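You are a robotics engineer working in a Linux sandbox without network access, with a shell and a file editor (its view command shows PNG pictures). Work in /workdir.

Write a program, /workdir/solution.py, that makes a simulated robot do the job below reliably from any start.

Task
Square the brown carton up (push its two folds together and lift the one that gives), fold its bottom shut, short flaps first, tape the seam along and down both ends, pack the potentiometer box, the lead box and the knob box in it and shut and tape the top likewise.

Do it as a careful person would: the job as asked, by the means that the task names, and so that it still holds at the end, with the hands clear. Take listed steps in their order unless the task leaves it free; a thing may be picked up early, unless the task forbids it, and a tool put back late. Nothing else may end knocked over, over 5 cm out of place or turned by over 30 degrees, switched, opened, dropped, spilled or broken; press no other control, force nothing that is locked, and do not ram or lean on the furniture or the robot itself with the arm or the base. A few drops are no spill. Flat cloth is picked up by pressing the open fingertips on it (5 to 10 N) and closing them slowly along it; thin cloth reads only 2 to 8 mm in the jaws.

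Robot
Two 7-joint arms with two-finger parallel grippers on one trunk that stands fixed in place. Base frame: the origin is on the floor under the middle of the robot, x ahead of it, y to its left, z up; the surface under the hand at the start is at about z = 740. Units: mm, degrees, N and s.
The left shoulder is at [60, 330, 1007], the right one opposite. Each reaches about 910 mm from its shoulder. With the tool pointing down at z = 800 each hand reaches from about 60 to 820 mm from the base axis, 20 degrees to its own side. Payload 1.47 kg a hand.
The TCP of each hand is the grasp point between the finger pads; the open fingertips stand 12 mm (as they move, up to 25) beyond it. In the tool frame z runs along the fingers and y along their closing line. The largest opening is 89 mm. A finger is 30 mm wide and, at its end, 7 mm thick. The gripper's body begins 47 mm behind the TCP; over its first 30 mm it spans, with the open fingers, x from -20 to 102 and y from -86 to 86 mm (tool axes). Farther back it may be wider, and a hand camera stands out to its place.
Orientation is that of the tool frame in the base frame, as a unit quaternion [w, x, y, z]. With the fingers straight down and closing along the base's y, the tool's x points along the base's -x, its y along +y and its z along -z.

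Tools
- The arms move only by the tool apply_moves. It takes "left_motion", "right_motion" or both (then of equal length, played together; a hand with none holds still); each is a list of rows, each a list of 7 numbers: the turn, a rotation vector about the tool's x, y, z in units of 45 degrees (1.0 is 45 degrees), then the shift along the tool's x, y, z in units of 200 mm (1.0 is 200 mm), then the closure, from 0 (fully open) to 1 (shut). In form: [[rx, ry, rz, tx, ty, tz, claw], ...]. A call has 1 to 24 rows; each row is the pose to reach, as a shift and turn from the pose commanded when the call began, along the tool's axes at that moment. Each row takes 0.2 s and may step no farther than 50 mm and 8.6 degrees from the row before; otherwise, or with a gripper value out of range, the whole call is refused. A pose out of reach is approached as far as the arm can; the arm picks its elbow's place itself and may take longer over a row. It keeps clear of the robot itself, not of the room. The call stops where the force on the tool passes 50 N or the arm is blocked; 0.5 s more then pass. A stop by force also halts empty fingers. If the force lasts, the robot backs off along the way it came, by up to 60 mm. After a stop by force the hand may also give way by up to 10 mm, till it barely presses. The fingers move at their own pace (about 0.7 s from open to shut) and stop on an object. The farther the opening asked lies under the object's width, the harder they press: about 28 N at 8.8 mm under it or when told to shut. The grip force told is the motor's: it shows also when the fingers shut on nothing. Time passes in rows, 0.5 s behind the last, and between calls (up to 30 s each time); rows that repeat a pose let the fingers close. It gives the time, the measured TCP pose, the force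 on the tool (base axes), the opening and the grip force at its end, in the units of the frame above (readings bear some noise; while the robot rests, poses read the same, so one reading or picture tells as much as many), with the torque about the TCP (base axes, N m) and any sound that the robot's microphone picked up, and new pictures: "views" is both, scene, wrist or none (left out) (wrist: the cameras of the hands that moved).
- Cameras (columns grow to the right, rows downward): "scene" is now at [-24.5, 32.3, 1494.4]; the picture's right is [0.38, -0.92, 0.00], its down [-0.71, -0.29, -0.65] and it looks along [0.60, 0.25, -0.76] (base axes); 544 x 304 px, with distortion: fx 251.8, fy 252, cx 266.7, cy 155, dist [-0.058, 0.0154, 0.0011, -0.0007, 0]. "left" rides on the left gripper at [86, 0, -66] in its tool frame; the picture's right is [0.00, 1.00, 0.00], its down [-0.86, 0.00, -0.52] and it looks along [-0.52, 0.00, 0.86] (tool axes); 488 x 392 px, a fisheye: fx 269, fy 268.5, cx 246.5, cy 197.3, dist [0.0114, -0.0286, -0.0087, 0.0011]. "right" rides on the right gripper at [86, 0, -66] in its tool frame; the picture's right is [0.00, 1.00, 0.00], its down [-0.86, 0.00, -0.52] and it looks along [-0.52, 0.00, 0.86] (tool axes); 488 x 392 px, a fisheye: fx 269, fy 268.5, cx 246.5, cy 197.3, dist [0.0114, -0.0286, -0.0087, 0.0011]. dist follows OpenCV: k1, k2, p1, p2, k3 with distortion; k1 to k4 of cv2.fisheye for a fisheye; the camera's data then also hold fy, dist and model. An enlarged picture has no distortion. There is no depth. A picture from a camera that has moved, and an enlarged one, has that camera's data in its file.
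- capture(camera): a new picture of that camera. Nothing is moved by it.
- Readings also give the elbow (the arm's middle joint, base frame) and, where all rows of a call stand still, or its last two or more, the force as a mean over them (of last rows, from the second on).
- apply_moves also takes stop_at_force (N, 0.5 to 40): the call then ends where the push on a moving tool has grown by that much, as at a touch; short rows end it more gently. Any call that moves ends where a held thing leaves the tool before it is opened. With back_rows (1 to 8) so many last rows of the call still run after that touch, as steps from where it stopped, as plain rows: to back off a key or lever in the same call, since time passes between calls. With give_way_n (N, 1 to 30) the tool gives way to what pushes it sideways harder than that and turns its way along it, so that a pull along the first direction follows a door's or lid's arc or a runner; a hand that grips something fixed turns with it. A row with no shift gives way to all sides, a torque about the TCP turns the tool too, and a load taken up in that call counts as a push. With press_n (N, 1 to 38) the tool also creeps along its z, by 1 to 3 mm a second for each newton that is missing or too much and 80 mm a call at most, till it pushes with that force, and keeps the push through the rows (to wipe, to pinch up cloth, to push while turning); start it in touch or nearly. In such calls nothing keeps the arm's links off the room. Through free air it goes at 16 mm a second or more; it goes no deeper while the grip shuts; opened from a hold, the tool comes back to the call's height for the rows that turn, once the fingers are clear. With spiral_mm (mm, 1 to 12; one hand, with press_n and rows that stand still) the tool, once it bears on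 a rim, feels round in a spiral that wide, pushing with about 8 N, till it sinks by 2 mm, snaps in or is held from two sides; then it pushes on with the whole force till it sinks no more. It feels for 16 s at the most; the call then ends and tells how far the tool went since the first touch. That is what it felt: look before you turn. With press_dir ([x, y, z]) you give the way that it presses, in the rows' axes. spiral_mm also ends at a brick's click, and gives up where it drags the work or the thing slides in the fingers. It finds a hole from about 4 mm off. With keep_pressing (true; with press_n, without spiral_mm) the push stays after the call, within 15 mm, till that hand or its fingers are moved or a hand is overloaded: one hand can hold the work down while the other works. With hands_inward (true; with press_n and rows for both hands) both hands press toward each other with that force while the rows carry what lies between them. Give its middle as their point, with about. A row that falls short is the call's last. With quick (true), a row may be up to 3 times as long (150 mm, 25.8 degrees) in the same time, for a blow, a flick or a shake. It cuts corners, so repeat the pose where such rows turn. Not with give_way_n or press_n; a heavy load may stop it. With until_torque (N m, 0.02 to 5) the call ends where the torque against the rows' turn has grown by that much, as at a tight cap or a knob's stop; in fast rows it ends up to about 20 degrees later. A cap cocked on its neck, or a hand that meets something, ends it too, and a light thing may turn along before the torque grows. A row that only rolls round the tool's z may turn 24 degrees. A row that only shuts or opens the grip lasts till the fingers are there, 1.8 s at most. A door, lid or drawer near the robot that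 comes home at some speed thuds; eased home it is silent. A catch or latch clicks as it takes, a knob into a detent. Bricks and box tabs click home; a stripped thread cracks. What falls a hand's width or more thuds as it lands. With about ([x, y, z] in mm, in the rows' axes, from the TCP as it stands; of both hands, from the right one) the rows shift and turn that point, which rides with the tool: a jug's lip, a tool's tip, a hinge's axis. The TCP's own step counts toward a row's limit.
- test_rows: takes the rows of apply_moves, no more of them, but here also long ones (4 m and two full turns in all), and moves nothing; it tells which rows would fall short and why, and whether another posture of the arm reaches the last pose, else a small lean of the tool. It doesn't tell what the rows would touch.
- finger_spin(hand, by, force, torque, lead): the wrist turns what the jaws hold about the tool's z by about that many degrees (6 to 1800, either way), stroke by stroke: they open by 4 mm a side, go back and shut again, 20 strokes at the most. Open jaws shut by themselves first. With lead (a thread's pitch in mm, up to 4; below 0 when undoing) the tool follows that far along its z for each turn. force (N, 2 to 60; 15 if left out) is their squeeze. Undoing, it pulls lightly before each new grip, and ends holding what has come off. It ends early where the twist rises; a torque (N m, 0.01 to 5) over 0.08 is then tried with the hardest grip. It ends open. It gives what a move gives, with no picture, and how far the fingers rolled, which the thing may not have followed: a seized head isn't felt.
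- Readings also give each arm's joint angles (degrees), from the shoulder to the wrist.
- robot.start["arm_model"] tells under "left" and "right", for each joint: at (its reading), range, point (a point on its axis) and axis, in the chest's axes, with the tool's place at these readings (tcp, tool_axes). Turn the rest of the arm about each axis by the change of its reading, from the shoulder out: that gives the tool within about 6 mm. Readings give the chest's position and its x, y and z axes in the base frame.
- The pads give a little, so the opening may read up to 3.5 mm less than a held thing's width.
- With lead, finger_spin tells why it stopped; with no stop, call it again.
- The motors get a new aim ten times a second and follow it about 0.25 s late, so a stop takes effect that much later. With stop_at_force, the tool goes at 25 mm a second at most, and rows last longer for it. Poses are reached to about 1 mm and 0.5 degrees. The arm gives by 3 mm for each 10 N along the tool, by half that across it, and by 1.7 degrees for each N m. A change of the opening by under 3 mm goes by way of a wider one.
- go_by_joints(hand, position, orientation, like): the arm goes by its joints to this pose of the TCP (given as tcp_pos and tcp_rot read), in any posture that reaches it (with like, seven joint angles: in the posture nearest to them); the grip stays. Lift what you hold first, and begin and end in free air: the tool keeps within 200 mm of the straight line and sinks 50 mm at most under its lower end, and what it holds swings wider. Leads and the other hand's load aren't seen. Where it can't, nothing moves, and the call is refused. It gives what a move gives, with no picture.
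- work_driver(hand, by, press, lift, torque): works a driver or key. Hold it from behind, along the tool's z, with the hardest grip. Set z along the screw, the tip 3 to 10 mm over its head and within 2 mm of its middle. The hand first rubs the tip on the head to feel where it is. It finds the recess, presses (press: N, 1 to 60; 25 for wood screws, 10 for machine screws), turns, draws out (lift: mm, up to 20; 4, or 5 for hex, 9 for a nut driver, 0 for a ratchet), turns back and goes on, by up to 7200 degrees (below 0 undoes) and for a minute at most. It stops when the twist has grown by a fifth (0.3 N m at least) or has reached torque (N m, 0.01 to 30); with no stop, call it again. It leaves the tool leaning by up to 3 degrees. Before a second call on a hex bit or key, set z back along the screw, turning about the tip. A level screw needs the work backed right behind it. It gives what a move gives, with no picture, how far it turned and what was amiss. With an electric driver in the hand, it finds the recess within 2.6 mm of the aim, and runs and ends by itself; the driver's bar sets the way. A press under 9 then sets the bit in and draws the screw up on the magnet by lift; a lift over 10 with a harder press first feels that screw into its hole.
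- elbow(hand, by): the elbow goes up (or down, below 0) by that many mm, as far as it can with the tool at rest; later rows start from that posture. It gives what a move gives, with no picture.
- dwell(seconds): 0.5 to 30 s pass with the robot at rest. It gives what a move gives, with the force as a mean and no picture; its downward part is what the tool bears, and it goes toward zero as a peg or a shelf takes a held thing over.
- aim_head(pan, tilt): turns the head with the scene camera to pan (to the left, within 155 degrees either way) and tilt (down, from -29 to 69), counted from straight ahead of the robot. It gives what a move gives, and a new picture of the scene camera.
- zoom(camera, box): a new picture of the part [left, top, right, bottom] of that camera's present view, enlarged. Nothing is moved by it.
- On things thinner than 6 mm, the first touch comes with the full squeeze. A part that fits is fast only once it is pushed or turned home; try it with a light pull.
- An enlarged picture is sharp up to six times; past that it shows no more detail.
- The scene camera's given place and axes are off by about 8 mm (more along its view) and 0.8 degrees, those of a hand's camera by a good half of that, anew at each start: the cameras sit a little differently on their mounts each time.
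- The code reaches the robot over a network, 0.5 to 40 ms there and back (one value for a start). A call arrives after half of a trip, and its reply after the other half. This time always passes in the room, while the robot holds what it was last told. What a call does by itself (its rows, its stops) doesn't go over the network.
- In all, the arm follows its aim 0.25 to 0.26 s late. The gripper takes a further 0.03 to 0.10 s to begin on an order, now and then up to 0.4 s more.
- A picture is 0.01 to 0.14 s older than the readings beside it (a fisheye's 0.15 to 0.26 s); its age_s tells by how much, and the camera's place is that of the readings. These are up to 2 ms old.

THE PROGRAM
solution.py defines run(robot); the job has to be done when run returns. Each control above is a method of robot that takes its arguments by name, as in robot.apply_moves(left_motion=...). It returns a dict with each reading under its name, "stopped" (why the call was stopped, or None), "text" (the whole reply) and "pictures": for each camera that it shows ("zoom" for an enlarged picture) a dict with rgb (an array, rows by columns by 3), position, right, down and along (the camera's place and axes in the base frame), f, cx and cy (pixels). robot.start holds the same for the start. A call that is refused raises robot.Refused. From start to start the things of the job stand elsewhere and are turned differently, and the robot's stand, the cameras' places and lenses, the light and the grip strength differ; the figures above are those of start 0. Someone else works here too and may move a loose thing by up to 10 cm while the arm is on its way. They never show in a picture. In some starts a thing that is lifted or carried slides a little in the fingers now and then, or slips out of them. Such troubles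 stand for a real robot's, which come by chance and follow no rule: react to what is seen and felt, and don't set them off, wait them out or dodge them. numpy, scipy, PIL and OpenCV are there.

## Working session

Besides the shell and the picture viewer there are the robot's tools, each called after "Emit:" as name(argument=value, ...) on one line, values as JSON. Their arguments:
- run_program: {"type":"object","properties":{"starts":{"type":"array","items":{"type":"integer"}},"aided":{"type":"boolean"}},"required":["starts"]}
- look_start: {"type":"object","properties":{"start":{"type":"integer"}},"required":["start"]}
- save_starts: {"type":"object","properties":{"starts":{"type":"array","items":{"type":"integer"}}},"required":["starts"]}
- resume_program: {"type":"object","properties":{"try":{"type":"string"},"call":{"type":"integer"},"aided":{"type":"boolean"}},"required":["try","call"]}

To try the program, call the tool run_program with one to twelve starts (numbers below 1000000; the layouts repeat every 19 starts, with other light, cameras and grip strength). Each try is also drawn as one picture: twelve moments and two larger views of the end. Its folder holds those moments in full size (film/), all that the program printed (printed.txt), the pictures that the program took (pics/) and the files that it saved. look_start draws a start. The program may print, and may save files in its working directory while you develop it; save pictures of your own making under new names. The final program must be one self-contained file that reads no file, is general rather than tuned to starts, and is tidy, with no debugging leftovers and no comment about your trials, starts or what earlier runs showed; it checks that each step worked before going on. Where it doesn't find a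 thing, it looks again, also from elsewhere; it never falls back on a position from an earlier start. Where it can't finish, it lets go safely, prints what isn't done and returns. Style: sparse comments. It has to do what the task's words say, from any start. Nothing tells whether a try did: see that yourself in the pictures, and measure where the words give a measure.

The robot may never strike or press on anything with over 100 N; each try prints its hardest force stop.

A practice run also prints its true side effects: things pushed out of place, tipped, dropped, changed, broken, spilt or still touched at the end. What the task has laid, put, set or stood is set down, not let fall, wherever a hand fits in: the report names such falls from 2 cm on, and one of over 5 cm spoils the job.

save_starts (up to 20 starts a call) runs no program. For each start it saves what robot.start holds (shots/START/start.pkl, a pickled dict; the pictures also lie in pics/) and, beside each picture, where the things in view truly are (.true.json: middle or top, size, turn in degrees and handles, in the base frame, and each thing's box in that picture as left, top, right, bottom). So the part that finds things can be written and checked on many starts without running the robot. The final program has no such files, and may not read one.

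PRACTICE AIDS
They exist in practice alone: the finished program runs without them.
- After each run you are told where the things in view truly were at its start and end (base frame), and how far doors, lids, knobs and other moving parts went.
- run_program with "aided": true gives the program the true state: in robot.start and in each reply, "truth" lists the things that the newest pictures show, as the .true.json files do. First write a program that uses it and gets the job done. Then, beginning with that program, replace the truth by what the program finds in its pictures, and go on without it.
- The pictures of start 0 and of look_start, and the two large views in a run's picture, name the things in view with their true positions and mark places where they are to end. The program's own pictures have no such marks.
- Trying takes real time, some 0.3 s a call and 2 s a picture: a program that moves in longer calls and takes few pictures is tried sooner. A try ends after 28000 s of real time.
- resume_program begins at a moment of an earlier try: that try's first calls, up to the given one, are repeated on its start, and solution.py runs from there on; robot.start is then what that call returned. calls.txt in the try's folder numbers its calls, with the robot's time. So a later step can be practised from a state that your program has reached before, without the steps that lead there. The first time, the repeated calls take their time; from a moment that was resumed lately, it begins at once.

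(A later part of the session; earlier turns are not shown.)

```bash
cd /workdir; cat dev/job.py
```

```text
def side_grip(point, n, d, width=60, lean=26):
    """Pose that lays the edges of both fingertips on a wall with outward normal n, coming along d."""
    R = tool(math.cos(math.radians(lean)) * d - math.sin(math.radians(lean)) * n, n)
    return point - R @ [-15, 0, tip(width)], R, closure(width)


def leaning(side, out, along=np.zeros(3)):
    """Fingers down with the camera towards side, the hand leaning that way by out degrees."""
    return tool(-Z - math.tan(math.radians(out)) * side - along, side)


def on_flap(hinge, n, angle, r, R, off=0.0):
    """Pose of a shut hand whose tip bears, from the side n, on a flap that is folded away by angle."""
    a = math.radians(angle)
    e, m = math.cos(a) * Z - math.sin(a) * n, math.sin(a) * Z + math.cos(a) * n
    return hinge + r * e + (off + 1.75 + np.abs(m @ R) @ [15, 7, 0]) * m - tip(0) * R[:, 2], R, 1.0


def long_flap(angle, splay=None, up=0.0):
    """Both hands on the long flaps; with splay, clear of flaps that stand out by that angle."""
    off = 0.0 if splay is None else 76 * math.sin(math.radians(splay)) + 18
    up += 0.0 if splay is None else 76 * math.cos(math.radians(splay)) - 86
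    return {h: on_flap(77 * s * Y + (51 + up) * Z, s * Y, angle, np.interp(angle, [0, 60, 90], [68, 52, 46]), leaning(s * Y, 27), off)
            for h, s in SIDE.items()}


def on_tips(point, R, width):
    """Pose with the middle between the fingertips over point and their lowest edge at its height."""
    return point + (np.abs(R[2]) @ [15, width / 2 + 7, 0]) * Z - tip(width) * R[:, 2], R, closure(width)


def box_grip(height):
    return np.array([-10, 0, height + 2.0]), leaning(X, -10)


def rolling_at(roller, phi):
    """The gun's frame with its roller there and its handle raised by phi from pointing at the robot."""
    axes = turn(Y, phi) @ np.column_stack([X, Z, -Y])
    return roller - axes @ ROLLER, axes


def give(phi):
    """How far the held gun's roller yields to a force, in mm a newton."""
    axes = rolling_at(ROLLER, phi)[1]
    return axes @ np.diag([0.4, 2.2, 0]) @ axes.T


def moved(waypoint, by):
    return (waypoint[0] + by, *waypoint[1:])


def beside(pose, y):
    return np.r_[framed(frame_at(pose), (y * Y,))[0][:2], pose[2]]


def both(*poses):
    return {h: [pose[h] for pose in poses] for h in HANDS}


def alike(a, b, within):
    return max(abs(a[0] - b[0]), abs(a[1] - b[1]), 2 * abs(wrapped(a[2] - b[2]))) < within


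OUTWARD = {h: tool(-Z, s * Y) for h, s in SIDE.items()}
READY = {h: np.array([450, 270 * s, 1220.0]) for h, s in SIDE.items()}
ON_FLAPS, ON_END, ON_BOTTOM = 126.0, 113.7, 53.0
TAIL = 6
HAND = np.vstack([block((77, 108), (-13, 13), (-66,)), block((-15, 15), (-84, 84), (-60,)), block((-54,), (-15, 15), (-100,))])
WRIST = block((-45, 45), (-50, 50), (-150, -250))
ROLLER, BLADE = np.array([141.8, -51.5, 29]), np.array([129.3, -24.8, 29])
# the gun's frame in the hand's: held aslant, its handle's end bears on the gripper and can't sink
GRIP = leaning(X, -48).T @ [55, 17, -29] + 6 * Z, leaning(X, -48).T
ON_SHOW = rolling_at(np.array([500, -230, 900]), 80)
GUN_WAY = [(np.array([540, -330, 850.0]), tool(X - 0.7 * Z, X)), (np.array([520, -330, 1010.0]), tool(-Z, X)),
           (np.array([500, -300, 1030.0]), tool(-Z, -Y))]
FALLEN = [(upset_gun_model, 0), (edgewise_gun_model(1, -21), 1), (edgewise_gun_model(1, 50), 1), (edgewise_gun_model(-1, -7), -1)]


class Job:
    def __init__(self, robot):
        self.arms = Arms(robot)
        self.eyes = Eyes(self.arms)
        self.carton = self.shape = self.place = self.clearing = self.gun = self.held = self.shown = self.box = None
        self.proud = self.astray = self.laid = False
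        self.opening, self.skew, self.middle, self.flaps = 3.0, 0.0, ON_FLAPS, np.zeros(4)

    def attempt(self, step, *args, tries=3):
        for n in range(tries):
            try:
                if n:
                    self.withdraw()
                return step(*args)
            except Failed as error:
                trouble = error
                print(f"Trouble: {trouble}")
                where(self)
        self.withdraw()
        raise trouble

    def withdraw(self):
        """Takes both hands clear of the work, and sets down what they hold."""
        A = self.arms
        if self.held is not None and A.width("right") < 15:
            self.release_gun()
        try:
            A.back_out(*HANDS)
        except Failed:
            A.shift(40 * Z, *HANDS, mm=5, stop_at_force=15)
        if self.box is not None and 30 < A.width("left") < 56:
            self.put_box()
        if self.held is not None and A.width("right") < 30:
            self.stand_back("left")
            self.put_gun()
        self.box = self.held = self.shown = None
        self.stand_back()

    def stand_back(self, *hands):
        A = self.arms
        hands = [h for h in hands or HANDS if np.linalg.norm(A.pos(h) - READY[h]) > 20]
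        if hands:
            A.forget(*hands)
            A.move(**{h: [(A.cmd[h][0] + np.clip(HIGH - A.cmd[h][0][2], 0, 40) * Z,), (*overhead(A.cmd[h]), 0.0)] for h in hands})
        for h in hands[::-1]:
            A.jump_upright(h, READY[h], OUTWARD[h], 135 if h == "left" else 15)

    def see(self, what, hue, model, guess, spread=(), **kw):
        values = self.eyes.find(hue, model, guess, spread, **kw)
        if values is None:
            raise Failed(f"the {what} can't be seen as expected")
        note(self, what, values)
        return values

    def see_carton(self, model, angles=(), spread=(), **kw):
        """Measures the carton's place and the model's angles, and gives these."""
        values = self.see("carton", "brown", model, np.r_[self.carton, angles], spread, **kw)
        self.carton, self.shape = values[:3], model(*values[3:])
        return values[3:]

    def see_standing(self, spread=5):
        """Measures the standing carton and its near, far, left and right upper flaps' angles."""
        self.carton[2] = wrapped(self.carton[2], 180)
        values = self.see_carton(standing_model(self.middle), np.r_[self.skew, self.flaps], np.r_[3, np.ones(4) * spread])
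        self.skew, self.flaps = values[0], values[1:]

    def unmoved(self, hue, model, pose, cameras):
        for camera in cameras:
            values, share = self.eyes.measure(hue, model, pose, camera=camera)
            note(self, "unmoved? %s %.2f" % (camera, share), values - pose)
            if share > 0.25 and alike(values, pose, 6 if camera == "scene" else 10):
                return True
        return False

    def approach(self, paths, height=0.0):
        """Takes the hands to the second waypoints of paths by the carton, anew if it is moved meanwhile; gives its frame."""
        A, steady = self.arms, False
        for _ in range(4):
            before, F = self.carton, frame_at(self.carton, height)
            for h, path in paths.items():
                A.prepare(h, from_above([framed(F, w) for w in path]))
            A.hover(frame=F, **{h: path[:2] for h, path in paths.items()})
            if steady or self.unmoved("brown", lambda: self.shape, before, ("scene", *paths)):
                return F
            A.move(frame=F, **{h: path[:1] for h, path in paths.items()})
            self.stand_back(*paths)
            self.see_carton(lambda: self.shape)
            steady = alike(before, self.carton, 5)
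        raise Failed("the carton doesn't stay in its place")

    def survey(self):
        A, E = self.arms, self.eyes
        A.jump_upright("right", READY["right"], OUTWARD["right"], 15)
        # the left elbow swings over with the hand well inward, clear of the wall
        for first in (-45, 135):
            A.jump_upright("left", np.array([420, 90, 1150.0]), OUTWARD["left"], first)
        self.stand_back()
        A.call("aim_head", pan=0, tilt=52)
        for camera in ("scene", *HANDS):
            E.look(camera)
        for shift in (0, 50, -40):
            spots = {"left": ([440, 130, 890], [400, 75, 1000]), "right": ([420, -250, 880], [380, -75, 1000])}
            shown = {h: [(p + shift * X, tool([0.3, -s, -0.9], [0.7, s, 0]), 0.0) for p in spots[h]] for h, s in SIDE.items()}
            for h in HANDS:
                A.prepare(h, from_above(shown[h]))
            views = []
            for k in range(2):
                A.move(**{h: [shown[h][k]] * 3 for h in HANDS})
                views += [(E.close_up(E.tips(h), 40), E.tips(h)) for h in HANDS]
            A.move(**{h: [(np.array([500, 190 * s, 980.0]), OUTWARD[h])] * 3 for h, s in SIDE.items()})
            for h in HANDS:
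                E.calibrate(h, [(E.look(h), E.tips(h))])
            self.stand_back()
            if E.calibrate("scene", views):
                break
        else:
            raise Failed("the head's camera doesn't show the fingers")
        note(self, "cameras", np.r_[E.error["scene"], E.error["left"], E.error["right"]])
        self.carton = (480, 0, 0)
        self.see_carton(flat_model, turns=range(-80, 91, 5), known=False)
        self.carton = beside(self.carton, 76)
        self.gun = self.see("tape gun", "gun", gun_model, (520, -350, 0), turns=range(-180, 180, 10), known=False)
        room = Room(E.look(), self.gun)
        self.place, self.clearing = room.work_place(), np.array([max(room.edge + 175, 550), -270, 0.0])
        note(self, "place", self.place)

    def make_room(self):
        """Slides the flat carton under the fingertips till there is room beside its folds."""
        A = self.arms
        for _ in range(2):
            way = Room(self.eyes.look(), self.gun).squaring_way(self.carton, self.place)
            if not way:
                return
            note(self, "slide to", way)

            def over(height):
                return {h: on_tips([0, 125 * s, 11 + height], OUTWARD[h], 60) for h, s in SIDE.items()}
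            F = self.approach(both(over(125), over(45)))
            A.move(frame=F, **both(over(5)), mm=12)
            depth = -1.5
            while depth < 9 and min(A.force(h)[2] for h in HANDS) < 5:
                depth += 1.5
                A.move(frame=F, **both(*[over(-depth)] * 3))
            state(self, "pressed")
            poses = np.vstack([np.linspace(self.carton, way[0], 4), np.linspace(*way, 4)[1:]])
            A.move(**{h: [framed(frame_at(pose), w) for pose in poses] for h, w in over(-depth).items()}, mm=10, deg=2.5)
            state(self, "slid")
            A.shift(40 * Z, *HANDS)
            self.stand_back()
            self.carton = way[-1]
            self.see_carton(flat_model)

    def pop_open(self):
        """Pushes the folds together and lifts the right one, which gives."""
        A = self.arms
        corner, claw = np.array([-15, 0, tip(70)]), closure(70)

        def left(y, z, lean=4):
            R = turn(X, -lean) @ OUTWARD["left"]
            return np.array([0, y, z]) - R @ corner, R, claw

        def right(point):
            R = turn(X, -6) @ OUTWARD["right"]
            return point - R @ corner, R, claw
        F = self.approach({"left": [left(193, 160), left(193, 75), left(189, 9, 14), left(197, 100, 14)], "right": [right([0, -193, z]) for z in (160, 75, 0)]})
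        A.hover(frame=F, left=[left(193, 15)], right=[right([0, -193, 13.5])], mm=15, stop_at_force=12)
        A.move(frame=F, left=[left(193, 3), left(189, 3)], right=[right([0, -193, 1.5]), right([0, -173, 1.5])], mm=4)
        state(self, "pushed")
        A.move(frame=F, right=[right([0, y, z]) for y, z in ((-173, 21.5), (-149, 21.5), (-169, 31.5))], mm=4)
        state(self, "popped")
        hinge = np.array([0, -32, -6])
        angles = np.linspace(20, 75, 12)
        A.move(frame=F, right=[right(hinge + 144 * rise(a)) for a in angles],
               left=[left(189, np.interp(a, [20, 75], [3, 9]), np.interp(a, [20, 75], [4, 14])) for a in angles])
        state(self, "75")
        A.move(frame=F, right=[right(hinge + 150 * rise(a)) for a in (65, 55, 45, 40)] + [right(hinge + 150 * rise(40) + [0, -30, 40])])
        A.move(frame=F, left=[left(197, 12, 14), left(197, 100, 14)])
        self.carton, self.opening = beside(self.carton, 77), 25.0

    def overfold(self, start, seconds):
        """Hooks the upper right fold and holds the walls well past square, since they spring back."""
        A = self.arms
        H, slide = turn(X, 15) @ tool(-Z, X), 80 if start < 45 else 0

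        def slid(a):
            return -slide * ramp(a, 42, 86) * Y

        def hook(a, down, y=0.0):
            return np.array([0, y - 109, 3 - down]) + 150 * rise(a) + slid(a) - H @ [0, 30, tip(60)], H, closure(60)

        def stop(a, off=0.0, up=0.0):
            R = turn(X, -np.interp(a, [50, 88], [14, 25])) @ OUTWARD["left"]
            return np.array([0, 112 + off, np.interp(a, [50, 88], [9, 26]) + up]) + slid(a) - R @ [-15, 0, tip(70)], R, closure(70)
        if start < 70:
            F = self.approach({"left": [stop(20, 8, 140), stop(20, 8, 40), stop(20), stop(88), stop(88, 120, 220)],
                               "right": [hook(start, -140, -16), hook(start, -45, -16), hook(88, 8), hook(134, 19)]})
            A.move(frame=F, left=[stop(20, 8), stop(20, 2)], right=[hook(start, 9, -14)], mm=10)
            angles = np.linspace(start, 88, 16)
            A.move(frame=F, left=[stop(a) for a in angles], right=[hook(a, 8, np.interp(a, [30, 60], [9, 3])) for a in angles])
            state(self, "88")
            A.move(frame=F, right=[hook(88, 17)], mm=3)
            A.move(frame=F, left=[stop(88, 25, 40), stop(88, 120, 220)])
            self.stand_back("left")
        else:
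            F = self.approach({"right": [hook(start, -120, -12), hook(start, -30, -12), hook(134, 19)]})
            A.move(frame=F, right=[hook(start, 6, -10), hook(start, 8), hook(88, 17)], mm=5)
        state(self, "press")
        A.play(frame=F, right=[hook(a, 19) for a in np.linspace(90, 134, 12)], stop_at_force=25)
        A.call("dwell", seconds=seconds)
        state(self, "peak")
        A.move(frame=F, right=[hook(a, 12) for a in np.linspace(130, 91, 8)] + [hook(91, 12), hook(91, -40)], mm=12)
        self.carton, self.opening = beside(self.carton, -slide), 90.0

    def see_tube(self):
        """Measures the lying carton and how far it is opened."""
        for angle in (self.opening, 25, 88, 55, 3):
            values = self.eyes.find("brown", tube_model, np.r_[self.carton, angle], [25])
            if values is not None:
                note(self, "carton", values)
                self.carton, self.opening, self.shape = values[:3], values[3], tube_model(values[3])
                return
        raise Failed("the lying carton can't be seen as expected")

    def square(self):
        for _ in range(7):
            self.see_tube()
            if abs(self.opening - 90.5) < 4:
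                return
            if self.opening < 12:
                self.carton = beside(self.carton, -76)
                self.see_carton(flat_model)
                self.make_room()
                self.pop_open()
            else:
                self.overfold(self.opening, 20 if self.opening < 80 else 10)
            self.stand_back()
        raise Failed("the carton doesn't stay square")

    def carry(self, height, n, half, d, path):
        """Squeezes the carton at that height between the walls that face n (in its frame), and takes it
        through the (grip's middle, turn) waypoints that path gives for its frame onto the table."""
        A = self.arms

        def grips(gap, at=np.zeros(3), Q=np.eye(3)):
            return {h: side_grip(at + Q @ n * s * (half + gap), Q @ n * s, Q @ d) for h, s in SIDE.items()}

        def squeeze():
            return (A.force("left") - A.force("right")) @ F[1] @ n / 2

        def away(at, Q):
            return grips(40, at + 45 * Z - 45 * Q @ d, Q)
        F = frame_at(self.carton, height)
        ahead = [(F[1].T @ (at - F[0]), F[1].T @ Q) for at, Q in path(*F)]
        F = self.approach(both(grips(45, 100 * Z), grips(24), *[grips(0, *w) for w in ahead], away(*ahead[-1])), height)
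        gap = 0.0
        A.move(frame=F, **both(*[grips(gap)] * 3), mm=5)
        while squeeze() < 8.5:
            gap -= np.clip((10.5 - squeeze()) / 2.2, 1, 4)
            if gap < -14:
                raise Failed("the carton isn't between the hands")
            A.move(frame=F, **both(*[grips(gap)] * 3))
        state(self, "squeezed %.1f" % gap)
        *way, (at, Q) = path(*F)
        A.move(**both(*[grips(gap, *w) for w in way], grips(gap, at + 10 * Z, Q)), mm=20)
        state(self, "carried")
        A.play(**both(grips(gap, at - 7 * Z, Q)), mm=1.5, stop_at_force=3)
        state(self, "set %.1f" % (A.pos("left")[2] - grips(gap, at, Q)["left"][0][2]))
        A.move(**both(grips(4, at, Q), grips(22, at, Q)), mm=6)
        A.forget(*HANDS)
        A.move(**both(away(at, Q)))
        self.stand_back()

    def tip_over(self, half, heights, x):
        """Turns the carton a quarter turn, its near side up; heights are its middle's before, between and after."""
        self.see_carton(lambda: self.shape)
        end = np.array([x, 20, TABLE + heights[2]])

        def path(start, axes):
            yaw, way = rotvec(axes)[2], [(start + 20 * Z, axes)]
            for t in np.linspace(0, 1, 13)[1:]:
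                at = start + (end - start) * t
                at[2] = max(at[2] + 20, TABLE + np.interp(t, [0, 0.25, 0.8, 1], np.repeat(heights, [1, 2, 1])))
                way.append((at, turn(Z, yaw * (1 - t)) @ turn(Y, 90 * t)))
            return way + [(end, way[-1][1])]
        self.carry(heights[0], Y, half, turn(Y, -35) @ -Z, path)
        self.carton = np.r_[end[:2], 0]

    def straighten(self, slack=12):
        """Turns the standing carton till its seam points at the robot, and sets it on the work place."""
        for _ in range(5):
            self.see_standing((3, 3, 12, 12))
            yaw = self.carton[2]
            if abs(yaw) < slack / 3 and np.abs(self.carton[:2] - self.place).max() < slack:
                return
            n, half, by, place = Y, 78.7, -yaw, self.place
            if abs(yaw) > 52:
                n, half, by, place = np.sign(yaw) * X, 113.7, np.sign(yaw) * 43 - yaw, (490, 15)
            end = np.r_[place, TABLE + self.middle + 10]

            def path(start, axes):
                way = [(start + (end - start) * t + 12 * Z, turn(Z, by * t) @ axes) for t in np.linspace(0, 1, 7)]
                return way + [(end, way[-1][1])]
            self.carry(self.middle + 10, n, half, -Z, path)
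            self.carton = np.r_[place, yaw + by]
        raise Failed("the carton doesn't stand straight")

    def stand_up(self):
        self.attempt(self.tip_over, 113.7, (78.7, 163, ON_FLAPS), 475)
        self.carton[2] = 90
        self.attempt(self.straighten)

    def turn_over(self):
        self.attempt(self.tip_over, 78.7, (ON_FLAPS, 182, ON_END), 490)
        self.shape = lying_model()
        self.attempt(self.tip_over, 78.7, (ON_END, 138, ON_BOTTOM + 8), 495)
        self.middle, self.flaps = ON_BOTTOM, np.zeros(4)
        self.attempt(self.straighten)
```

```bash
cd /workdir; cat dev/job3.py dev/run.py dev/x.py dev/mk.sh
```

```text
    def splay(self):
        """Bends the long top flaps outward, so that the hand fits in."""
        A = self.arms
        self.see_standing((5, 5, 15, 15))

        def spread(a, off=0.0, up=0.0):
            return {h: on_flap(77 * s * Y + (51 + up) * Z, -s * Y, a, np.interp(a, [0, 70], [62, 52]), leaning(s * Y, 27), off)
                    for h, s in SIDE.items()}
        F = self.approach(both(spread(0, -50, 110), spread(0, 14, 50), spread(75), spread(35, 0, 90)), ON_BOTTOM)
        A.move(frame=F, **both(spread(0, 14), *[spread(a) for a in np.linspace(0, 75, 11)]), stop_at_force=20)
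        state(self, "splayed"); snap(self)
        self.flaps[2:] = -40
        A.call("dwell", seconds=12)
        A.move(frame=F, **both(*[spread(a) for a in (65, 55, 45, 35)], spread(35, 0, 90)))
        self.stand_back()
        self.see_standing((5, 5, 15, 15))
        if self.flaps[2:].max() > -30:
            raise Failed("the top flaps don't stay open")

    def box_way(self, box, height):
        """The best of the grips on a box, and the way round that it goes into the carton."""
        A, options = self.arms, []
        inward = unit(np.r_[A.chain["left"].point[0][:2] - box[:2], 0])
        for flip in (0, 180):
            B = frame_at(box + [0, 0, flip])
            for lean in (0, 5, 10, 15):
                tilt = turn(B[1][:, 0], -lean * np.sign(inward @ B[1][:, 1]))
                p, R, _ = framed((B[0] + 25 * Z, tilt @ B[1]), moved(box_grip(height), -25 * Z))
                hand = HAND @ R.T + p
                near = np.abs((hand - frame_at(self.carton)[0]) @ frame_at(self.carton)[1])[:, :2] - [115, 140]
                crowding = max(hand[:, 1].max() - max(WALL, box[1] + 70), 0) + max(15 - near.max(1).min(), 0)
                for yaw in (90, -90):
                    inside = framed(frame_at(self.carton + [0, 0, yaw]), box_grip(height))
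                    way = [(p + 190 * Z, R), (p, R), (p + 210 * Z, R), moved(inside, 215 * Z), inside]
                    options.append((A.plan("left", from_above(way))[0] + 2 * crowding + 4 * lean, way, yaw))
                if min(option[0] for option in options[-2:]) < 40 + 2 * crowding:
                    break
        return min(options, key=lambda option: option[0])[1:]

    def shows_inside(self, hue):
        rim = lattice(np.r_[-105:106:3], np.r_[-70:71:3], 100) @ frame_at(self.carton)[1].T + frame_at(self.carton)[0]
        pic = self.eyes.close_up([rim.reshape(-1, 3)], 10, "left")
        note(self, "inside " + hue, [100.0 * float(plan_view(pic, colour(pic, hue), rim).mean())])
        return plan_view(pic, colour(pic, hue), rim).mean() > 0.02

    def grip_box(self, name):
        """Grips a box, and gives its height and the way round that it goes into the carton."""
        A, hue = self.arms, BOXES[name]
        for _ in range(4):
            *box, height = self.see(name, hue, box_model, (500, 300, 0, 46), [5], turns=range(-90, 90, 10), known=False)
            height = 40 if height < 46 else 52
            box = self.see(name, hue, lambda: box_model(height), box)
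            way, yaw = self.box_way(box, height)
            above, grip = way[:2]
            A.prepare("left", from_above(way))
            A.hover(left=[(*above, closure(80)), moved(grip, 60 * Z)])
            A.move(left=[moved(grip, 36 * Z)], mm=12)
            if self.unmoved(hue, lambda: box_model(height), box, ("left", "scene")):
                A.move(left=[grip], mm=5, stop_at_force=8)
                A.move(left=[(*grip, 1.0)] * 2)
                state(self, "gripped")
                if abs(A.width("left") + height - 91) < 4:
                    self.box = grip
                    return height, yaw
                A.move(left=[(*grip, closure(80))] * 2)
            A.move(left=[above])
            self.stand_back()
        raise Failed(f"the {name} can't be gripped")

    def put_box(self):
        """Sets the held box back where it was taken from."""
        A = self.arms
        A.move(left=[moved(self.box, (max(A.pos("left")[2] - self.box[0][2], 30)) * Z), moved(self.box, 30 * Z)], mm=30, holding=True)
        A.play(left=[moved(self.box, -8 * Z)], mm=3, stop_at_force=3, holding=True)
        A.move(left=[(None, None, closure(80))] * 3 + [moved(self.box, 150 * Z)], mm=20)

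    def pack(self, name, x, floor):
        """Lays a box across the carton, x from its middle and with its underside floor over the table."""
        A = self.arms
        self.see_standing()
        if self.shows_inside(BOXES[name]):
            return
        height, yaw = self.grip_box(name)

        def inside(share, up):
            return framed(frame_at(self.carton), framed(([share * x, 0, floor + up], turn(Z, yaw)), box_grip(height)))
        try:
            A.move(left=[moved(self.box, 30 * Z)], mm=10, holding=True)
            A.hover(left=[moved(self.box, 210 * Z), inside(0.8, 215 - floor)], mm=30, holding=True)
            if not self.unmoved("brown", lambda: self.shape, self.carton, ("scene", "left")):
                A.move(left=[(READY["left"] - 100 * Z,)], mm=30, holding=True)
                self.see_standing()
                A.hover(left=[inside(0.8, 215 - floor)], mm=30, holding=True)
        finally:
            A.forget("left")
        A.move(left=[inside(0.8, 65), inside(1, 50), inside(1, 28)], mm=8, stop_at_force=10, holding=True)
        state(self, "in"); peep(self, "left")
        A.play(left=[inside(1, -10)], mm=3, stop_at_force=4, holding=True)
        state(self, "down %.1f" % (A.pos("left") - inside(1, 0)[0])[2])
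        A.move(left=[(None, None, closure(99 - height))] * 3 + [inside(1, 35), inside(0.8, 55), inside(0.8, 190 - floor)], mm=15)
        self.box = None
        self.stand_back()
        self.see_standing()
        if not self.shows_inside(BOXES[name]):
            raise Failed(f"the {name} can't be seen in the carton")

    def fill(self):
        self.attempt(self.splay)
        for name, x, floor in zip(BOXES, (36, -38, 0), (7, 7, 47)):
            self.attempt(self.pack, name, x, floor, tries=5)


class TapeRun:
    """Guides the held gun's roller over the carton by feel. A station is x, z, the face's normal, the push and the handle's angle."""

    def __init__(self, job, frame):
        self.job, self.arms, self.frame = job, job.arms, frame
        self.offset, self.free, self.at = np.zeros(3), np.zeros(3), None

    def pose(self, x, z, facing, push, phi):
        n = turn(Y, -facing) @ X
        return self.job.hand_for(rolling_at([x, 0, z] + 12 * n - push * give(phi) @ n + self.offset, phi))

    def come_in(self):
        A, F, show = self.arms, self.frame, self.job.hand_for(ON_SHOW)
        way = [moved(self.pose(90, 90, 0, 0, 72), -120 * Y), self.pose(126, 75, 0, 0, 76), self.pose(126, 35, 0, 0, 86), self.pose(126, TAIL, 0, 0, 88)]
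        ahead = [self.pose(*s) for s in ((110, 53, 90, 6, 85), (-85, 53, 90, 6, 42), (-114, 45, 180, 4, 42), (-114, TAIL, 180, 4, 42),
                                         (-125, TAIL, 180, 0, 60), (-135, 100, 180, 0, 60))]
        A.prepare("right", [show, *[framed(F, w) for w in way + ahead], show])
        A.hover(frame=F, right=way[:2], mm=30, deg=6, holding=True)
        self.at = 126, 35, 0, 0, 86
        A.hover(frame=F, right=way[2:], mm=15, deg=4, holding=True)
        A.call("dwell", seconds=1)
        self.free, A.heard = A.force("right"), ""

    def roll(self, *stations):
        A = self.arms
        x, z, facing, push, phi = self.at = stations[-1]
        n = turn(Y, -facing) @ X
        for _ in range(7):
            A.move(frame=self.frame, right=[self.pose(*s) for s in (*stations, self.at)], mm=5, deg=3, holding=True, stop_at_force=20)
            force, stations = (A.force("right") - self.free) @ self.frame[1], [self.at]
            felt = force @ n
            note_roll(self.job, x, z, facing, felt, self.offset, self.free)
            # a push from below means that the roller is still on top of the edge
            if facing > 90 and force[2] > 2.5 and facing - math.degrees(math.atan2(force[2], force[0])) > 22:
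                self.offset[0] -= 3
                continue
            self.offset += np.clip(0.8 * (felt - push) * (n @ give(phi) @ n), -4, 4) * n
            if push - 1.7 < felt < push + 3:
                return
        raise Failed("the roller doesn't meet the carton")

    def finish(self):
        """Rolls on as far as the arm has room by its shoulder, then tilts the blade into the tape."""
        A, end = self.arms, TAIL
        try:
            self.roll((-113.7, end, 180, 4.5, 42))
        except Slipped:
            raise
        except Failed:
            end += 10
        A.heard = ""
        for phi in range(46, 67, 4):
            blade = (rolling_at(np.zeros(3), phi)[1] @ (BLADE - ROLLER))[0]
            self.at = -113.7 - max(blade - 12, 0), end, 180, 4, phi
            A.move(frame=self.frame, right=[self.pose(*self.at)] * 2, mm=4, deg=3, holding=True, stop_at_force=10)
            state(self.job, "tilt %d %s" % (phi, A.heard))
            if "snap" in A.heard:
                return

    def leave(self):
        """Lifts the gun off and over the carton, which also tears an uncut tape on the blade."""
        if self.at is not None:
            x, z, facing, _, phi = self.at
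            x, phi = x + 16 * math.cos(math.radians(facing)), np.clip(phi, 58, 76)
            self.arms.move(frame=self.frame, right=[self.pose(x, z + 16 * (facing == 90), facing, 0, phi), self.pose(x, 100, facing, 0, phi)], mm=10, holding=True)
            self.arms.forget("right")


def run(robot):
    job = Job(robot)
    steps = [("finding the things", job.attempt, job.survey),
             ("squaring the carton up", job.attempt, job.square),
             ("standing it on end", job.stand_up),
             ("folding the bottom shut", job.shut, 168),
             ("taping the bottom", job.seal),
             ("turning the carton over", job.turn_over),
             ("packing the three boxes", job.fill),
             ("folding the top shut", job.shut, 112),
             ("taping the top", job.seal)]
    for done, (_, step, *args) in enumerate(steps):
        try:
            step(*args)
        except Failed as trouble:
            print(f"Stopped, since {trouble}. Not done: {', '.join(name for name, *_ in steps[done:])}.")
            return
    print("The carton is packed and taped.")


def setm(job):
    job.eyes.look(); job.middle, job.flaps = ON_BOTTOM, np.array([0, 0, -41., -39]); job.see_standing()


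def packs(job):
    for name, x, floor in zip(BOXES, (36, -38, 0), (7, 7, 47)):
        job.attempt(job.pack, name, x, floor, tries=5)


def lost(job):
    job.astray = True; job.clearing = np.array([max(job.clearing[0], 550), -270, 0.0]); job.arms.sync(); job.eyes.look()
    job.arms.claw = {h: closure(job.arms.width(h)) for h in HANDS}


def drops(job):
    """dev: lets the gun go at random rows of its way out, three times a seal"""
    rng = np.random.default_rng(int(abs(job.gun[0] * 100)) + 1)
    S = dict(left=0, rows=None, middle=None)
    call, grip = job.arms.call, job.grip_gun
    def gripping():
        up = grip()
        if S["middle"] != job.middle:
            S["middle"], S["left"] = job.middle, 3
        if S["left"]:
            S["left"] -= 1; S["rows"] = S["k"] = int(rng.integers(3, 56))
        return up
    def calling(name, **kw):
        if name == "apply_moves" and "right_motion" in kw and S["rows"] is not None:
            if job.held is None:
                S["rows"] = None
            elif len(kw["right_motion"]) >= S["rows"]:
                rows, k = kw["right_motion"][:23], S["rows"]
                rows = rows[:k - 1] + [r[:6] + [closure(32)] for r in (rows + rows[-1:])[k - 1:k + 1]]
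                S["rows"] = None
                call(name, **{**kw, "right_motion": rows})
                job.arms.sync("right")
                call(name, right_motion=[[0] * 6 + [1.0]] * 2); job.arms.claw["right"] = 1.0
                print("DROP row", S["k"], job.arms.pos("right"), job.arms.width("right"))
                raise Slipped("dev drop %d" % S["k"])
            else:
                S["rows"] -= len(kw["right_motion"])
        return call(name, **kw)
    job.arms.call, job.grip_gun = calling, gripping
#!/bin/bash
# mk.sh 'stage();stage()' [state file]   ('all' = whole job)
cd /workdir
ST="$1"; [ "$ST" = all ] && ST='attempt(job.survey);attempt(job.square);stand_up();shut(168);seal();turn_over();fill();shut(112);seal()'
cat dev/core.py dev/kin.py dev/see.py dev/eyes.py dev/job.py dev/job2.py dev/job3.py dev/run.py dev/dev.py $(ls dev/x.py 2>/dev/null) > solution.py
S=None; [ -n "$2" ] && S="\"$(cat $2)\""
printf '\n\ndef run(robot):\n    dev_run(robot, %s, %s)\n' "$(python3 -c "import sys;print(sys.argv[1].split(';'))" "$ST")" "$S" >> solution.py
python3 -m py_compile solution.py && python3 -m pyflakes solution.py 2>/dev/null | grep -v "redefinition of unused 'run'" | head
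```

```bash
cd /workdir; cat dev/see.py dev/eyes.py
```

```text
def project(pic, points):
    c = (np.atleast_2d(points) - pic["position"]) @ np.array([pic["right"], pic["down"], pic["along"]]).T
    if pic.get("model") == "fisheye":
        r = np.hypot(c[:, 0], c[:, 1]) + 1e-9
        t = np.minimum(np.arctan2(r, c[:, 2]), 1.3)
        xy = c[:, :2] * (t * np.polyval([*pic["dist"][::-1], 1], t * t) / r)[:, None]
    else:
        xy = c[:, :2] / np.maximum(c[:, 2:], 1)
        if "dist" in pic:
            r2 = np.minimum((xy * xy).sum(1), 3)
            xy = xy * np.polyval([pic["dist"][1], pic["dist"][0], 1], r2)[:, None]
    return xy * [pic["f"], pic.get("fy", pic["f"])] + [pic["cx"], pic["cy"]]


def remount(pic, error):
    """The picture's camera, turned (degrees) and shifted (mm) in its own axes."""
    axes = np.array([pic["right"], pic["down"], pic["along"]]).T
    right, down, along = (axes @ Rot.from_rotvec(error[:3], degrees=True).as_matrix()).T
    return {**pic, "position": pic["position"] + axes @ error[3:], "right": right, "down": down, "along": along}


def sample(image, uv):
    uv = uv.astype(np.float32)
    return cv2.remap(image, uv[..., 0], uv[..., 1], cv2.INTER_LINEAR)


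def inside(pic, uv, margin=1):
    return ((uv > margin) & (uv < np.array(pic["rgb"].shape[1::-1]) - 1 - margin)).all(-1)


def lattice(xs, ys, z):
    return np.stack(np.meshgrid(xs, ys, [z], indexing="ij"), -1)[:, :, 0].astype(float)


def plan_view(pic, image, grid):
    return sample(image, project(pic, grid.reshape(-1, 3)).reshape(*grid.shape[:2], 2))


def chroma(rgb):
    r, g, b = np.moveaxis(np.log(cv2.GaussianBlur(rgb.astype(np.float32), (0, 0), 0.7) + 4), 2, 0)
    return np.dstack([r - g, g - b, np.maximum(np.maximum(r, g), b)])


def colour(pic, name):
    """How much each pixel is of that colour, judged against the table's."""
    a, b, light = np.moveaxis(pic["tint"], 2, 0)
    lit = ramp(light, -2.1, -1.6)
    if name == "dark":
        return ramp(light, -0.35, -1.15) * ramp(np.maximum(abs(a + 0.07), abs(b + 0.17)), 0.5, 0.3)
    if name == "blue":
        return ramp(a + b, -0.7, -1.0) * lit
    if name == "yellow":
        return ramp(b - 2 * a, 0.2, 0.5) * ramp(b, 0.3, 0.5) * lit
    if name == "red":
        return ramp(a - b, 0.25, 0.6) * lit
    if name == "orange":
        return ramp(a, 0.14, 0.24) * ramp(b, 0.2, 0.36) * ramp(b - 2 * a, 0.45, 0.25) * ramp(a - b, 0.4, 0.2) * lit
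    if "gun" in name:
        return np.maximum(colour(pic, "red"), colour(pic, "orange"))
    return ramp(a, 0.025, 0.1) * ramp(a - b, 0.45, 0.25) * ramp(b - 2 * a, 0.35, 0.15) * lit * (1 - colour(pic, "orange"))


def outline(shapes):
    """Points round a union of convex shapes: their two corners, the share between these, the normal."""
    corners, first = np.vstack(shapes), np.cumsum([0] + [len(s) for s in shapes])
    rings = [k + cv2.convexHull(s.astype(np.float32), returnPoints=False)[:, 0] for k, s in zip(first, shapes)]
    i, j = np.concatenate(rings), np.concatenate([np.roll(r, -1) for r in rings])
    d = corners[j] - corners[i]
    length = np.linalg.norm(d, axis=1) + 1e-9
    normal = d[:, ::-1] * [1, -1] / length[:, None]
    count = np.clip(length / 4, 1, 150).astype(int)
    e = np.repeat(np.arange(len(i)), count)
    t = np.concatenate([(np.arange(n) + 0.5) / n for n in count])[:, None]
    beyond = (corners[i[e]] + t * d[e] + normal[e]) @ normal.T > (corners[i] * normal).sum(1)
    ends = np.cumsum([0] + [len(r) for r in rings])
    free = np.all([beyond[:, a:b].any(1) for a, b in zip(ends, ends[1:])], 0)
    return i[e][free], j[e][free], t[free], normal[e][free]


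def fit(masks, draw, expected, spread, reaches, start=None):
    """The values at which the shapes that draw gives for each mask lie on its edges, and the least share that does in any direction."""
    expected, spread = np.array(expected, float), np.array(spread, float)
    x = np.array(expected if start is None else start, float)
    for reach in reaches:
        drawn = [draw(x + d) for d in np.vstack([0 * spread, np.diag(spread) / 100])]
        half = max(4, int(reach * 0.6))
        s = np.arange(-2 * reach - half, 2 * reach + half + 1) / 2
        slopes, misses, steps, normals = [], [], [], []
        for k, mask in enumerate(masks):
            i, j, t, n = outline(drawn[0][k])
            points = [(1 - t) * c[i] + t * c[j] for c in (np.vstack(d[k]) for d in drawn)]
            seen = inside({"rgb": mask}, points[0], 4)
            if not seen.any():
                continue
            profile = sample(mask, np.clip(points[0][:, None] + n[:, None] * s[:, None], 0, np.array(mask.shape[::-1]) - 1))
            kernel = np.r_[np.ones(half), 0, -np.ones(half)] / half
            step = np.lib.stride_tricks.sliding_window_view(profile, len(kernel), 1) @ kernel
            best = (step * (1 - 0.3 * (s[half:-half] / reach) ** 2)).argmax(1)
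            slopes.append(np.stack([((p - points[0]) * n).sum(1) * 100 for p in points[1:]], 1)[seen])
            normals.append(n[seen])
            misses.append(s[half:-half][best][seen])
            steps.append(step[np.arange(len(best)), best][seen])
        if not slopes:
            return x, 0.0
        J, miss, strength = np.vstack(slopes), np.concatenate(misses), ramp(np.concatenate(steps), 0.2, 0.6)
        change = np.zeros(len(x))
        for _ in range(5):
            w = 0.2 * strength / (1 + ((miss - J @ change) / (0.25 * reach)) ** 2) ** 2
            change = np.linalg.solve(J.T * w @ J + np.eye(len(x)), J.T * w @ miss - (x - expected) / spread)
        x += change * spread
    held = strength * (abs(miss - J @ change) < 2.5)
    facing = (np.vstack(normals) @ drum(0, 0, 1, (0,))[:15, :2].T) ** 4
    return x, float((held @ facing / (facing.sum(0) + 3)).min())


def block(x, y, z):
    return np.array([[a, b, c] for a in x for b in y for c in z], float)


def drum(x, y, radius, z):
    t = np.radians(np.arange(0, 360, 12))
    return np.array([[x + radius * math.cos(a), y + radius * math.sin(a), c] for a in t for c in z])


def finger_tips(p, R, width):
    return [block((-15, 15), (s * width / 2, s * (width / 2 + 7)), (tip(width) - 24, tip(width))) @ R.T + p for s in (1, -1)]


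def placed(model, values, scale=1.0):
    return [scale * s @ turn(Z, values[2]).T + [values[0], values[1], TABLE] for s in model(*values[3:])]


def box_model(height):
    """A box that lies flat (40 high) or on its narrow side (52)."""
    return [block((-57, 57), (height / 2 - 45.5, 45.5 - height / 2), (0, height - 0.5))]


def gun_model():
    return [drum(35.5, 9, 53, (5, 54)), block((-152, -26), (-28, -6), (16, 42))]


def upset_gun_model():
    """The gun with its plate on top, which hides half of the roll."""
    roll = drum(35.5, -9, 53, (5, 54))
    return [roll[roll[:, 1] < -14], block((-152, -38), (6, 28), (16, 42))]


def edgewise_gun_model(side, pitch):
    """The gun on its edge, with its hub to the left (side 1) or right and its nose dipped by pitch."""
    parts = [(s - 29 * Z) @ (turn(Y, pitch) @ turn(X, -90 * side)).T for s in gun_model() + [drum(141.8, -51.5, 12, (4, 54))]]
    return lambda: [s - np.vstack(parts)[:, 2].min() * Z for s in parts[:2]]


def rise(angle):
    """Direction of a short wall of the lying carton, which rises from flat by angle."""
    return math.sin(math.radians(angle)) * Z - math.cos(math.radians(angle)) * Y


def flat_model():
    return [block((-49, 49), (-185, 185), (0, 10)), block((-125, 125), (-180, 180), (0, 10))]


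def carton_plates(skew, upper=(0, 0, 0, 0), lower=(0, 0, 0, 0)):
    """The carton about its middle, its seam along x; the near, far, left and right flaps are folded in by these angles."""
    across, plates = turn(Z, skew) @ Y, []
    walls = (-110 * X, across, 75, 47), (110 * X, -across, 75, 47), (75 * across, X, 110, 51), (-75 * across, -X, 110, 51)
    for (middle, along, half, hinge), *angles in zip(walls, upper, lower):
        out = np.cross(Z, along)
        plates.append(block((-half - 1, half + 1), (0, 3.5), (-hinge, hinge)) @ [along, out, Z] + middle)
        for s, a in zip((1, -1), np.radians(angles)):
            up = s * math.cos(a) * Z - math.sin(a) * out
            flap = block((3 - half, half - 3), (-1.75, 1.75), (0, 75.5)) @ [along, np.cross(up, along), up]
            plates.append(flap + middle + 1.75 * out + s * hinge * Z)
    return plates


def tube_model(angle):
    """The opened carton about the long wall that it lies on; angle is that of its short walls."""
    return [p @ [Y, Z, X] + 75 * rise(angle) + 3.5 * Z for p in carton_plates(90 - angle)]


def standing_model(middle):
    """The carton with its walls' middle at that height, by its skew and its upper flaps' angles."""
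    lower = [0 if middle > 100 else 90] * 4
    return lambda skew, *upper: [p + middle * Z for p in carton_plates(skew, upper, lower)]


def lying_model():
    """The carton on a short wall, its open end towards the robot."""
    return [p @ [Z, Y, -X] + 113.5 * Z for p in carton_plates(0, lower=[90] * 4)]


REACHES = (24, 16, 10, 6, 4, 3, 3)
SURE = {"brown": 0.45, "gun": 0.45, "fallen gun": 0.25, "red": 0.6, "blue": 0.55, "yellow": 0.55}
BOXES = {"potentiometer box": "blue", "lead box": "red", "knob box": "yellow"}


class Eyes:
    def __init__(self, arms):
        self.arms = arms
        self.error = {camera: np.zeros(6) for camera in ("scene", *HANDS)}
        self.table, self.whole, self.share = {}, {}, 0.0

    def prepare(self, camera, pic):
        tint = chroma(pic["rgb"])
        if camera not in self.table:
            ys = {"scene": np.r_[-480:-240:10, 240:480:10], "left": np.r_[230:520:10], "right": np.r_[-480:-230:10]}
            patch = plan_view(pic, tint, lattice(np.r_[420:690:10], ys[camera], TABLE))
            self.table[camera] = np.median(patch.reshape(-1, 3), 0)
        return {**remount(pic, self.error[camera]), "tint": tint - self.table[camera]}

    def look(self, camera="scene"):
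        self.whole[camera] = self.prepare(camera, self.arms.call("capture", camera=camera)["pictures"][camera])
        return self.whole[camera]

    def close_up(self, solids, margin, camera="scene"):
        """An enlarged picture that holds the solids, with about margin (mm) round them."""
        whole = self.whole[camera] if camera == "scene" else self.look(camera)
        points = np.vstack(solids)
        uv = project(whole, np.vstack([points + margin * d for d in (X, Y, -X, -Y)]))
        size = np.array(whole["rgb"].shape[1::-1])
        half = size * np.clip((np.ptp(uv, axis=0) / size).max(), 0.17, 0.98) / 2
        middle = np.clip((uv.min(0) + uv.max(0)) / 2, half, size - half)
        box = [int(v) for v in np.r_[middle - half, middle + half]]
        return self.prepare(camera, self.arms.call("zoom", camera=camera, box=box)["pictures"]["zoom"])

    def shows(self, hue, point, camera):
        """Whether the camera's last whole picture has that colour at a point."""
        pic = self.whole[camera]
        return sample(colour(pic, hue), project(pic, point + 6 * drum(0, 0, 1, (0,)))[None]).mean() > 0.3

    def tips(self, h):
        return finger_tips(*self.arms.pose(h), self.arms.width(h))

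    def calibrate(self, camera, views):
        """Finds how the camera sits on its mount from (picture, fingertips) pairs."""
        masks = [colour(pic, "dark") for pic, _ in views]
        starts, spread = np.zeros((1, 6)), np.array([0.8, 0.8, 0.8, 8, 8, 12]) * (1 if camera == "scene" else 0.55)

        def draw(error):
            return [[project(remount(pic, error), s) for s in tips] for pic, tips in views]
        if camera == "scene":
            starts = np.array([[0, 0, roll, 0, 0, along] for roll in (-1, 1) for along in (-18.0, 0, 18)])
            for start in starts:
                shift = np.median([best_shift(mask, shapes, 70) / pic["f"] for mask, shapes, (pic, _) in zip(masks, draw(start), views)], 0)
                start[:2] = np.degrees([shift[1], -shift[0]])
        error, share = max((fit(masks, draw, np.zeros(6), spread, (20, 14, 10, 6, 4, 3, 3), start) for start in starts), key=lambda f: f[1])
        if share > 0.35:
            self.error[camera] = self.error[camera] + error
        return share > 0.35

    def match(self, pic, hue, model, guess, spread):
        """The fitted values and their share of edges; things may look a little larger or smaller than they are."""
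        values, self.share = fit([colour(pic, hue)], lambda v: [[project(pic, s) for s in placed(model, v[:-1], v[-1])]],
                                 np.r_[guess, 1], np.r_[spread, 0.01], REACHES)
        return values[:-1], self.share

    def measure(self, hue, model, guess, spread=(), camera="scene"):
        pic = self.close_up(placed(model, guess), 30, camera)
        return self.match(pic, hue, model, guess, np.r_[60, 60, 30, spread])

    def find(self, hue, model, guess, spread=(), turns=range(-40, 41, 10), known=True, cameras=("scene", *HANDS)):
        """The values (x, y, yaw and the model's own) of a thing on the table, or None."""
        guess = np.array(guess, float)
        for camera in cameras:
            if known and camera == cameras[0]:
                values, share = self.measure(hue, model, guess, spread, camera)
                if share > SURE[hue] + 0.1:
                    return values
            for values in likely_places(self.look(camera), hue, model, guess, turns):
                start = values
                values, share = self.measure(hue, model, start, spread, camera)
                if share > 0.15 and np.abs(values - start)[:2].max() > 12:
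                    values, share = self.measure(hue, model, values, spread, camera)
                if share > SURE[hue]:
                    return values
        return None


def likely_places(pic, hue, model, guess, turns):
    """The three places on the table where the colour fills the model's outline best."""
    eye, level = pic["position"], TABLE + np.mean([s[:, 2].mean() for s in model(*guess[3:])])
    grid = lattice(np.r_[150:960:5], np.r_[-650:700:5], level)
    plan = plan_view(pic, colour(pic, hue), grid)
    scores = []
    for t in turns:
        inner = np.zeros((121, 121), np.uint8)
        for s in placed(model, np.r_[guess[:2], guess[2] + t, guess[3:]]):
            shadow = (eye + (s - eye) * (level - eye[2]) / np.minimum(s[:, 2:] - eye[2], -1))[:, :2] - guess[:2]
            cv2.fillConvexPoly(inner, cv2.convexHull(np.round(shadow[:, ::-1] / 5 + 60).astype(np.int32)), 1)
        band = cv2.dilate(inner, np.ones((7, 7))) - inner
        scores.append(cv2.filter2D(plan, -1, inner / max(inner.sum(), 1) - band / max(band.sum(), 1), borderType=cv2.BORDER_CONSTANT))
    scores = np.array(scores)
    for _ in range(3):
        k, i, j = np.unravel_index(scores.argmax(), scores.shape)
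        if scores[k, i, j] < 0.2:
            return
        yield np.r_[grid[i, j, :2], guess[2] + turns[k], guess[3:]]
        scores[:, max(i - 10, 0):i + 11, max(j - 10, 0):j + 11] = 0


def best_shift(mask, shapes, reach):
    """The shift in pixels that lays the shapes' outline best on the mask's edge."""
    i, j, t, n = outline(shapes)
    corners = np.vstack(shapes)
    points = ((1 - t) * corners[i] + t * corners[j])[::2]
    shifts = lattice(np.r_[-reach:reach:3], np.r_[-reach:reach:3], 0)[..., :2].reshape(-1, 1, 2)
    score = sum(side * sample(mask, points - 4 * side * n[::2] + shifts).mean(1) for side in (1, -1))
    return shifts[score.argmax(), 0]


class Room:
    """Where the table's front edge is, and how far each place on it is from anything but the carton."""

    def __init__(self, pic, gun):
        self.grid = lattice(np.r_[100:1000:4], np.r_[-640:640:4], TABLE)
        a, b, light = np.moveaxis(plan_view(pic, pic["tint"], self.grid), 2, 0)
        free = ((a > -0.06) & (a < 0.22) & (b > -0.085) & (b < 0.26) & (light > -1.3)).astype(np.uint8)
        free = cv2.morphologyEx(free, cv2.MORPH_CLOSE, np.ones((3, 3)))
        front = int(np.percentile(cv2.morphologyEx(free, cv2.MORPH_OPEN, np.ones((7, 7)))[:, 90:230].argmax(0), 75))
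        self.edge, free[:front + 3] = self.grid[front, 0, 0], 1
        for s in placed(lambda: gun_model() + [block((60, 155), (-64, -15), (0,))], gun):
            cv2.fillConvexPoly(free, cv2.convexHull(np.round((s - self.grid[0, 0])[:, 1::-1] / 4).astype(np.int32)), 0)
        self.gap = 4 * (cv2.distanceTransform(free, cv2.DIST_L2, 5) - cv2.distanceTransform(1 - free, cv2.DIST_L2, 5))

    def crowding(self, points, poses, margin):
        """For each pose (x, y, yaw), how deep the points come within margin of other things."""
        c, s = np.cos(np.radians(poses[:, 2:])), np.sin(np.radians(poses[:, 2:]))
        x = poses[:, :1] + c * points[:, 0] - s * points[:, 1] - self.grid[0, 0, 0]
        y = poses[:, 1:2] + s * points[:, 0] + c * points[:, 1] - self.grid[0, 0, 1]
        return np.maximum(margin - sample(self.gap, np.dstack([y, x]) / 4).min(1), 0)

    def work_place(self):
        needs = np.vstack([patch(-135, 135, -140, 140), patch(135, 180, -40, 40)])
        poses = lattice(np.r_[490:526:5], np.r_[25:46:5], 0).reshape(-1, 3)
        cost = (4 * self.crowding(needs, poses, 5) + 4 * np.maximum(self.edge + 135 - poses[:, 0], 0)
                + 0.7 * self.crowding(patch(-60, 60, -140, 140), poses, 55) + np.hypot(poses[:, 0] - 515, poses[:, 1] - 35))
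        return poses[cost.argmin(), :2]

    def squaring_way(self, now, place):
        """The poses to slide the flat carton through, if any, so that the fingers fit in beside both of its folds."""
        card = patch(-127, 127, -183, 183)
        fingers = np.vstack([patch(-52, 52, 190, 228), patch(-52, 52, -228, -190)])
        slides = lattice(np.r_[-160:121:10], np.r_[-80:81:8], 0).reshape(-1, 3)
        poses = np.vstack([now + slides - [0, 0, now[2] * share] for share in (0, 0.25, 0.5, 0.75, 1)] + [now])
        bends = np.array([now + (poses - now) * share for share in (0.5, X, Y + Z)])
        swept = np.array([np.max([self.crowding(card, p, 0) for p in ((now + bend) / 2, bend, (bend + poses) / 2)], 0) for bend in bends])
        overhang = np.maximum(self.edge + 130 - poses[:, 0], 0)
        cost = (6 * self.crowding(fingers, poses, 8) + 0.3 * self.crowding(fingers, poses, 35) + 4 * self.crowding(card, poses, 4)
                + 4 * swept.min(0) + 0.3 * overhang + 6 * np.maximum(overhang - 70, 0) + 2 * np.maximum(abs(poses[:, 2]) - 10, 0)
                + np.maximum(abs(poses[:, 0] - place[0] + 25) - 55, 0) + 0.08 * np.linalg.norm(poses - now, axis=1))
        k = cost.argmin()
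        return [bends[swept[:, k].argmin(), k], poses[k]] if cost[k] < cost[-1] - 12 else []


def patch(x0, x1, y0, y1):
    return lattice(np.linspace(x0, x1, 2 + int(x1 - x0) // 16), np.linspace(y0, y1, 2 + int(y1 - y0) // 16), 0).reshape(-1, 3)
```

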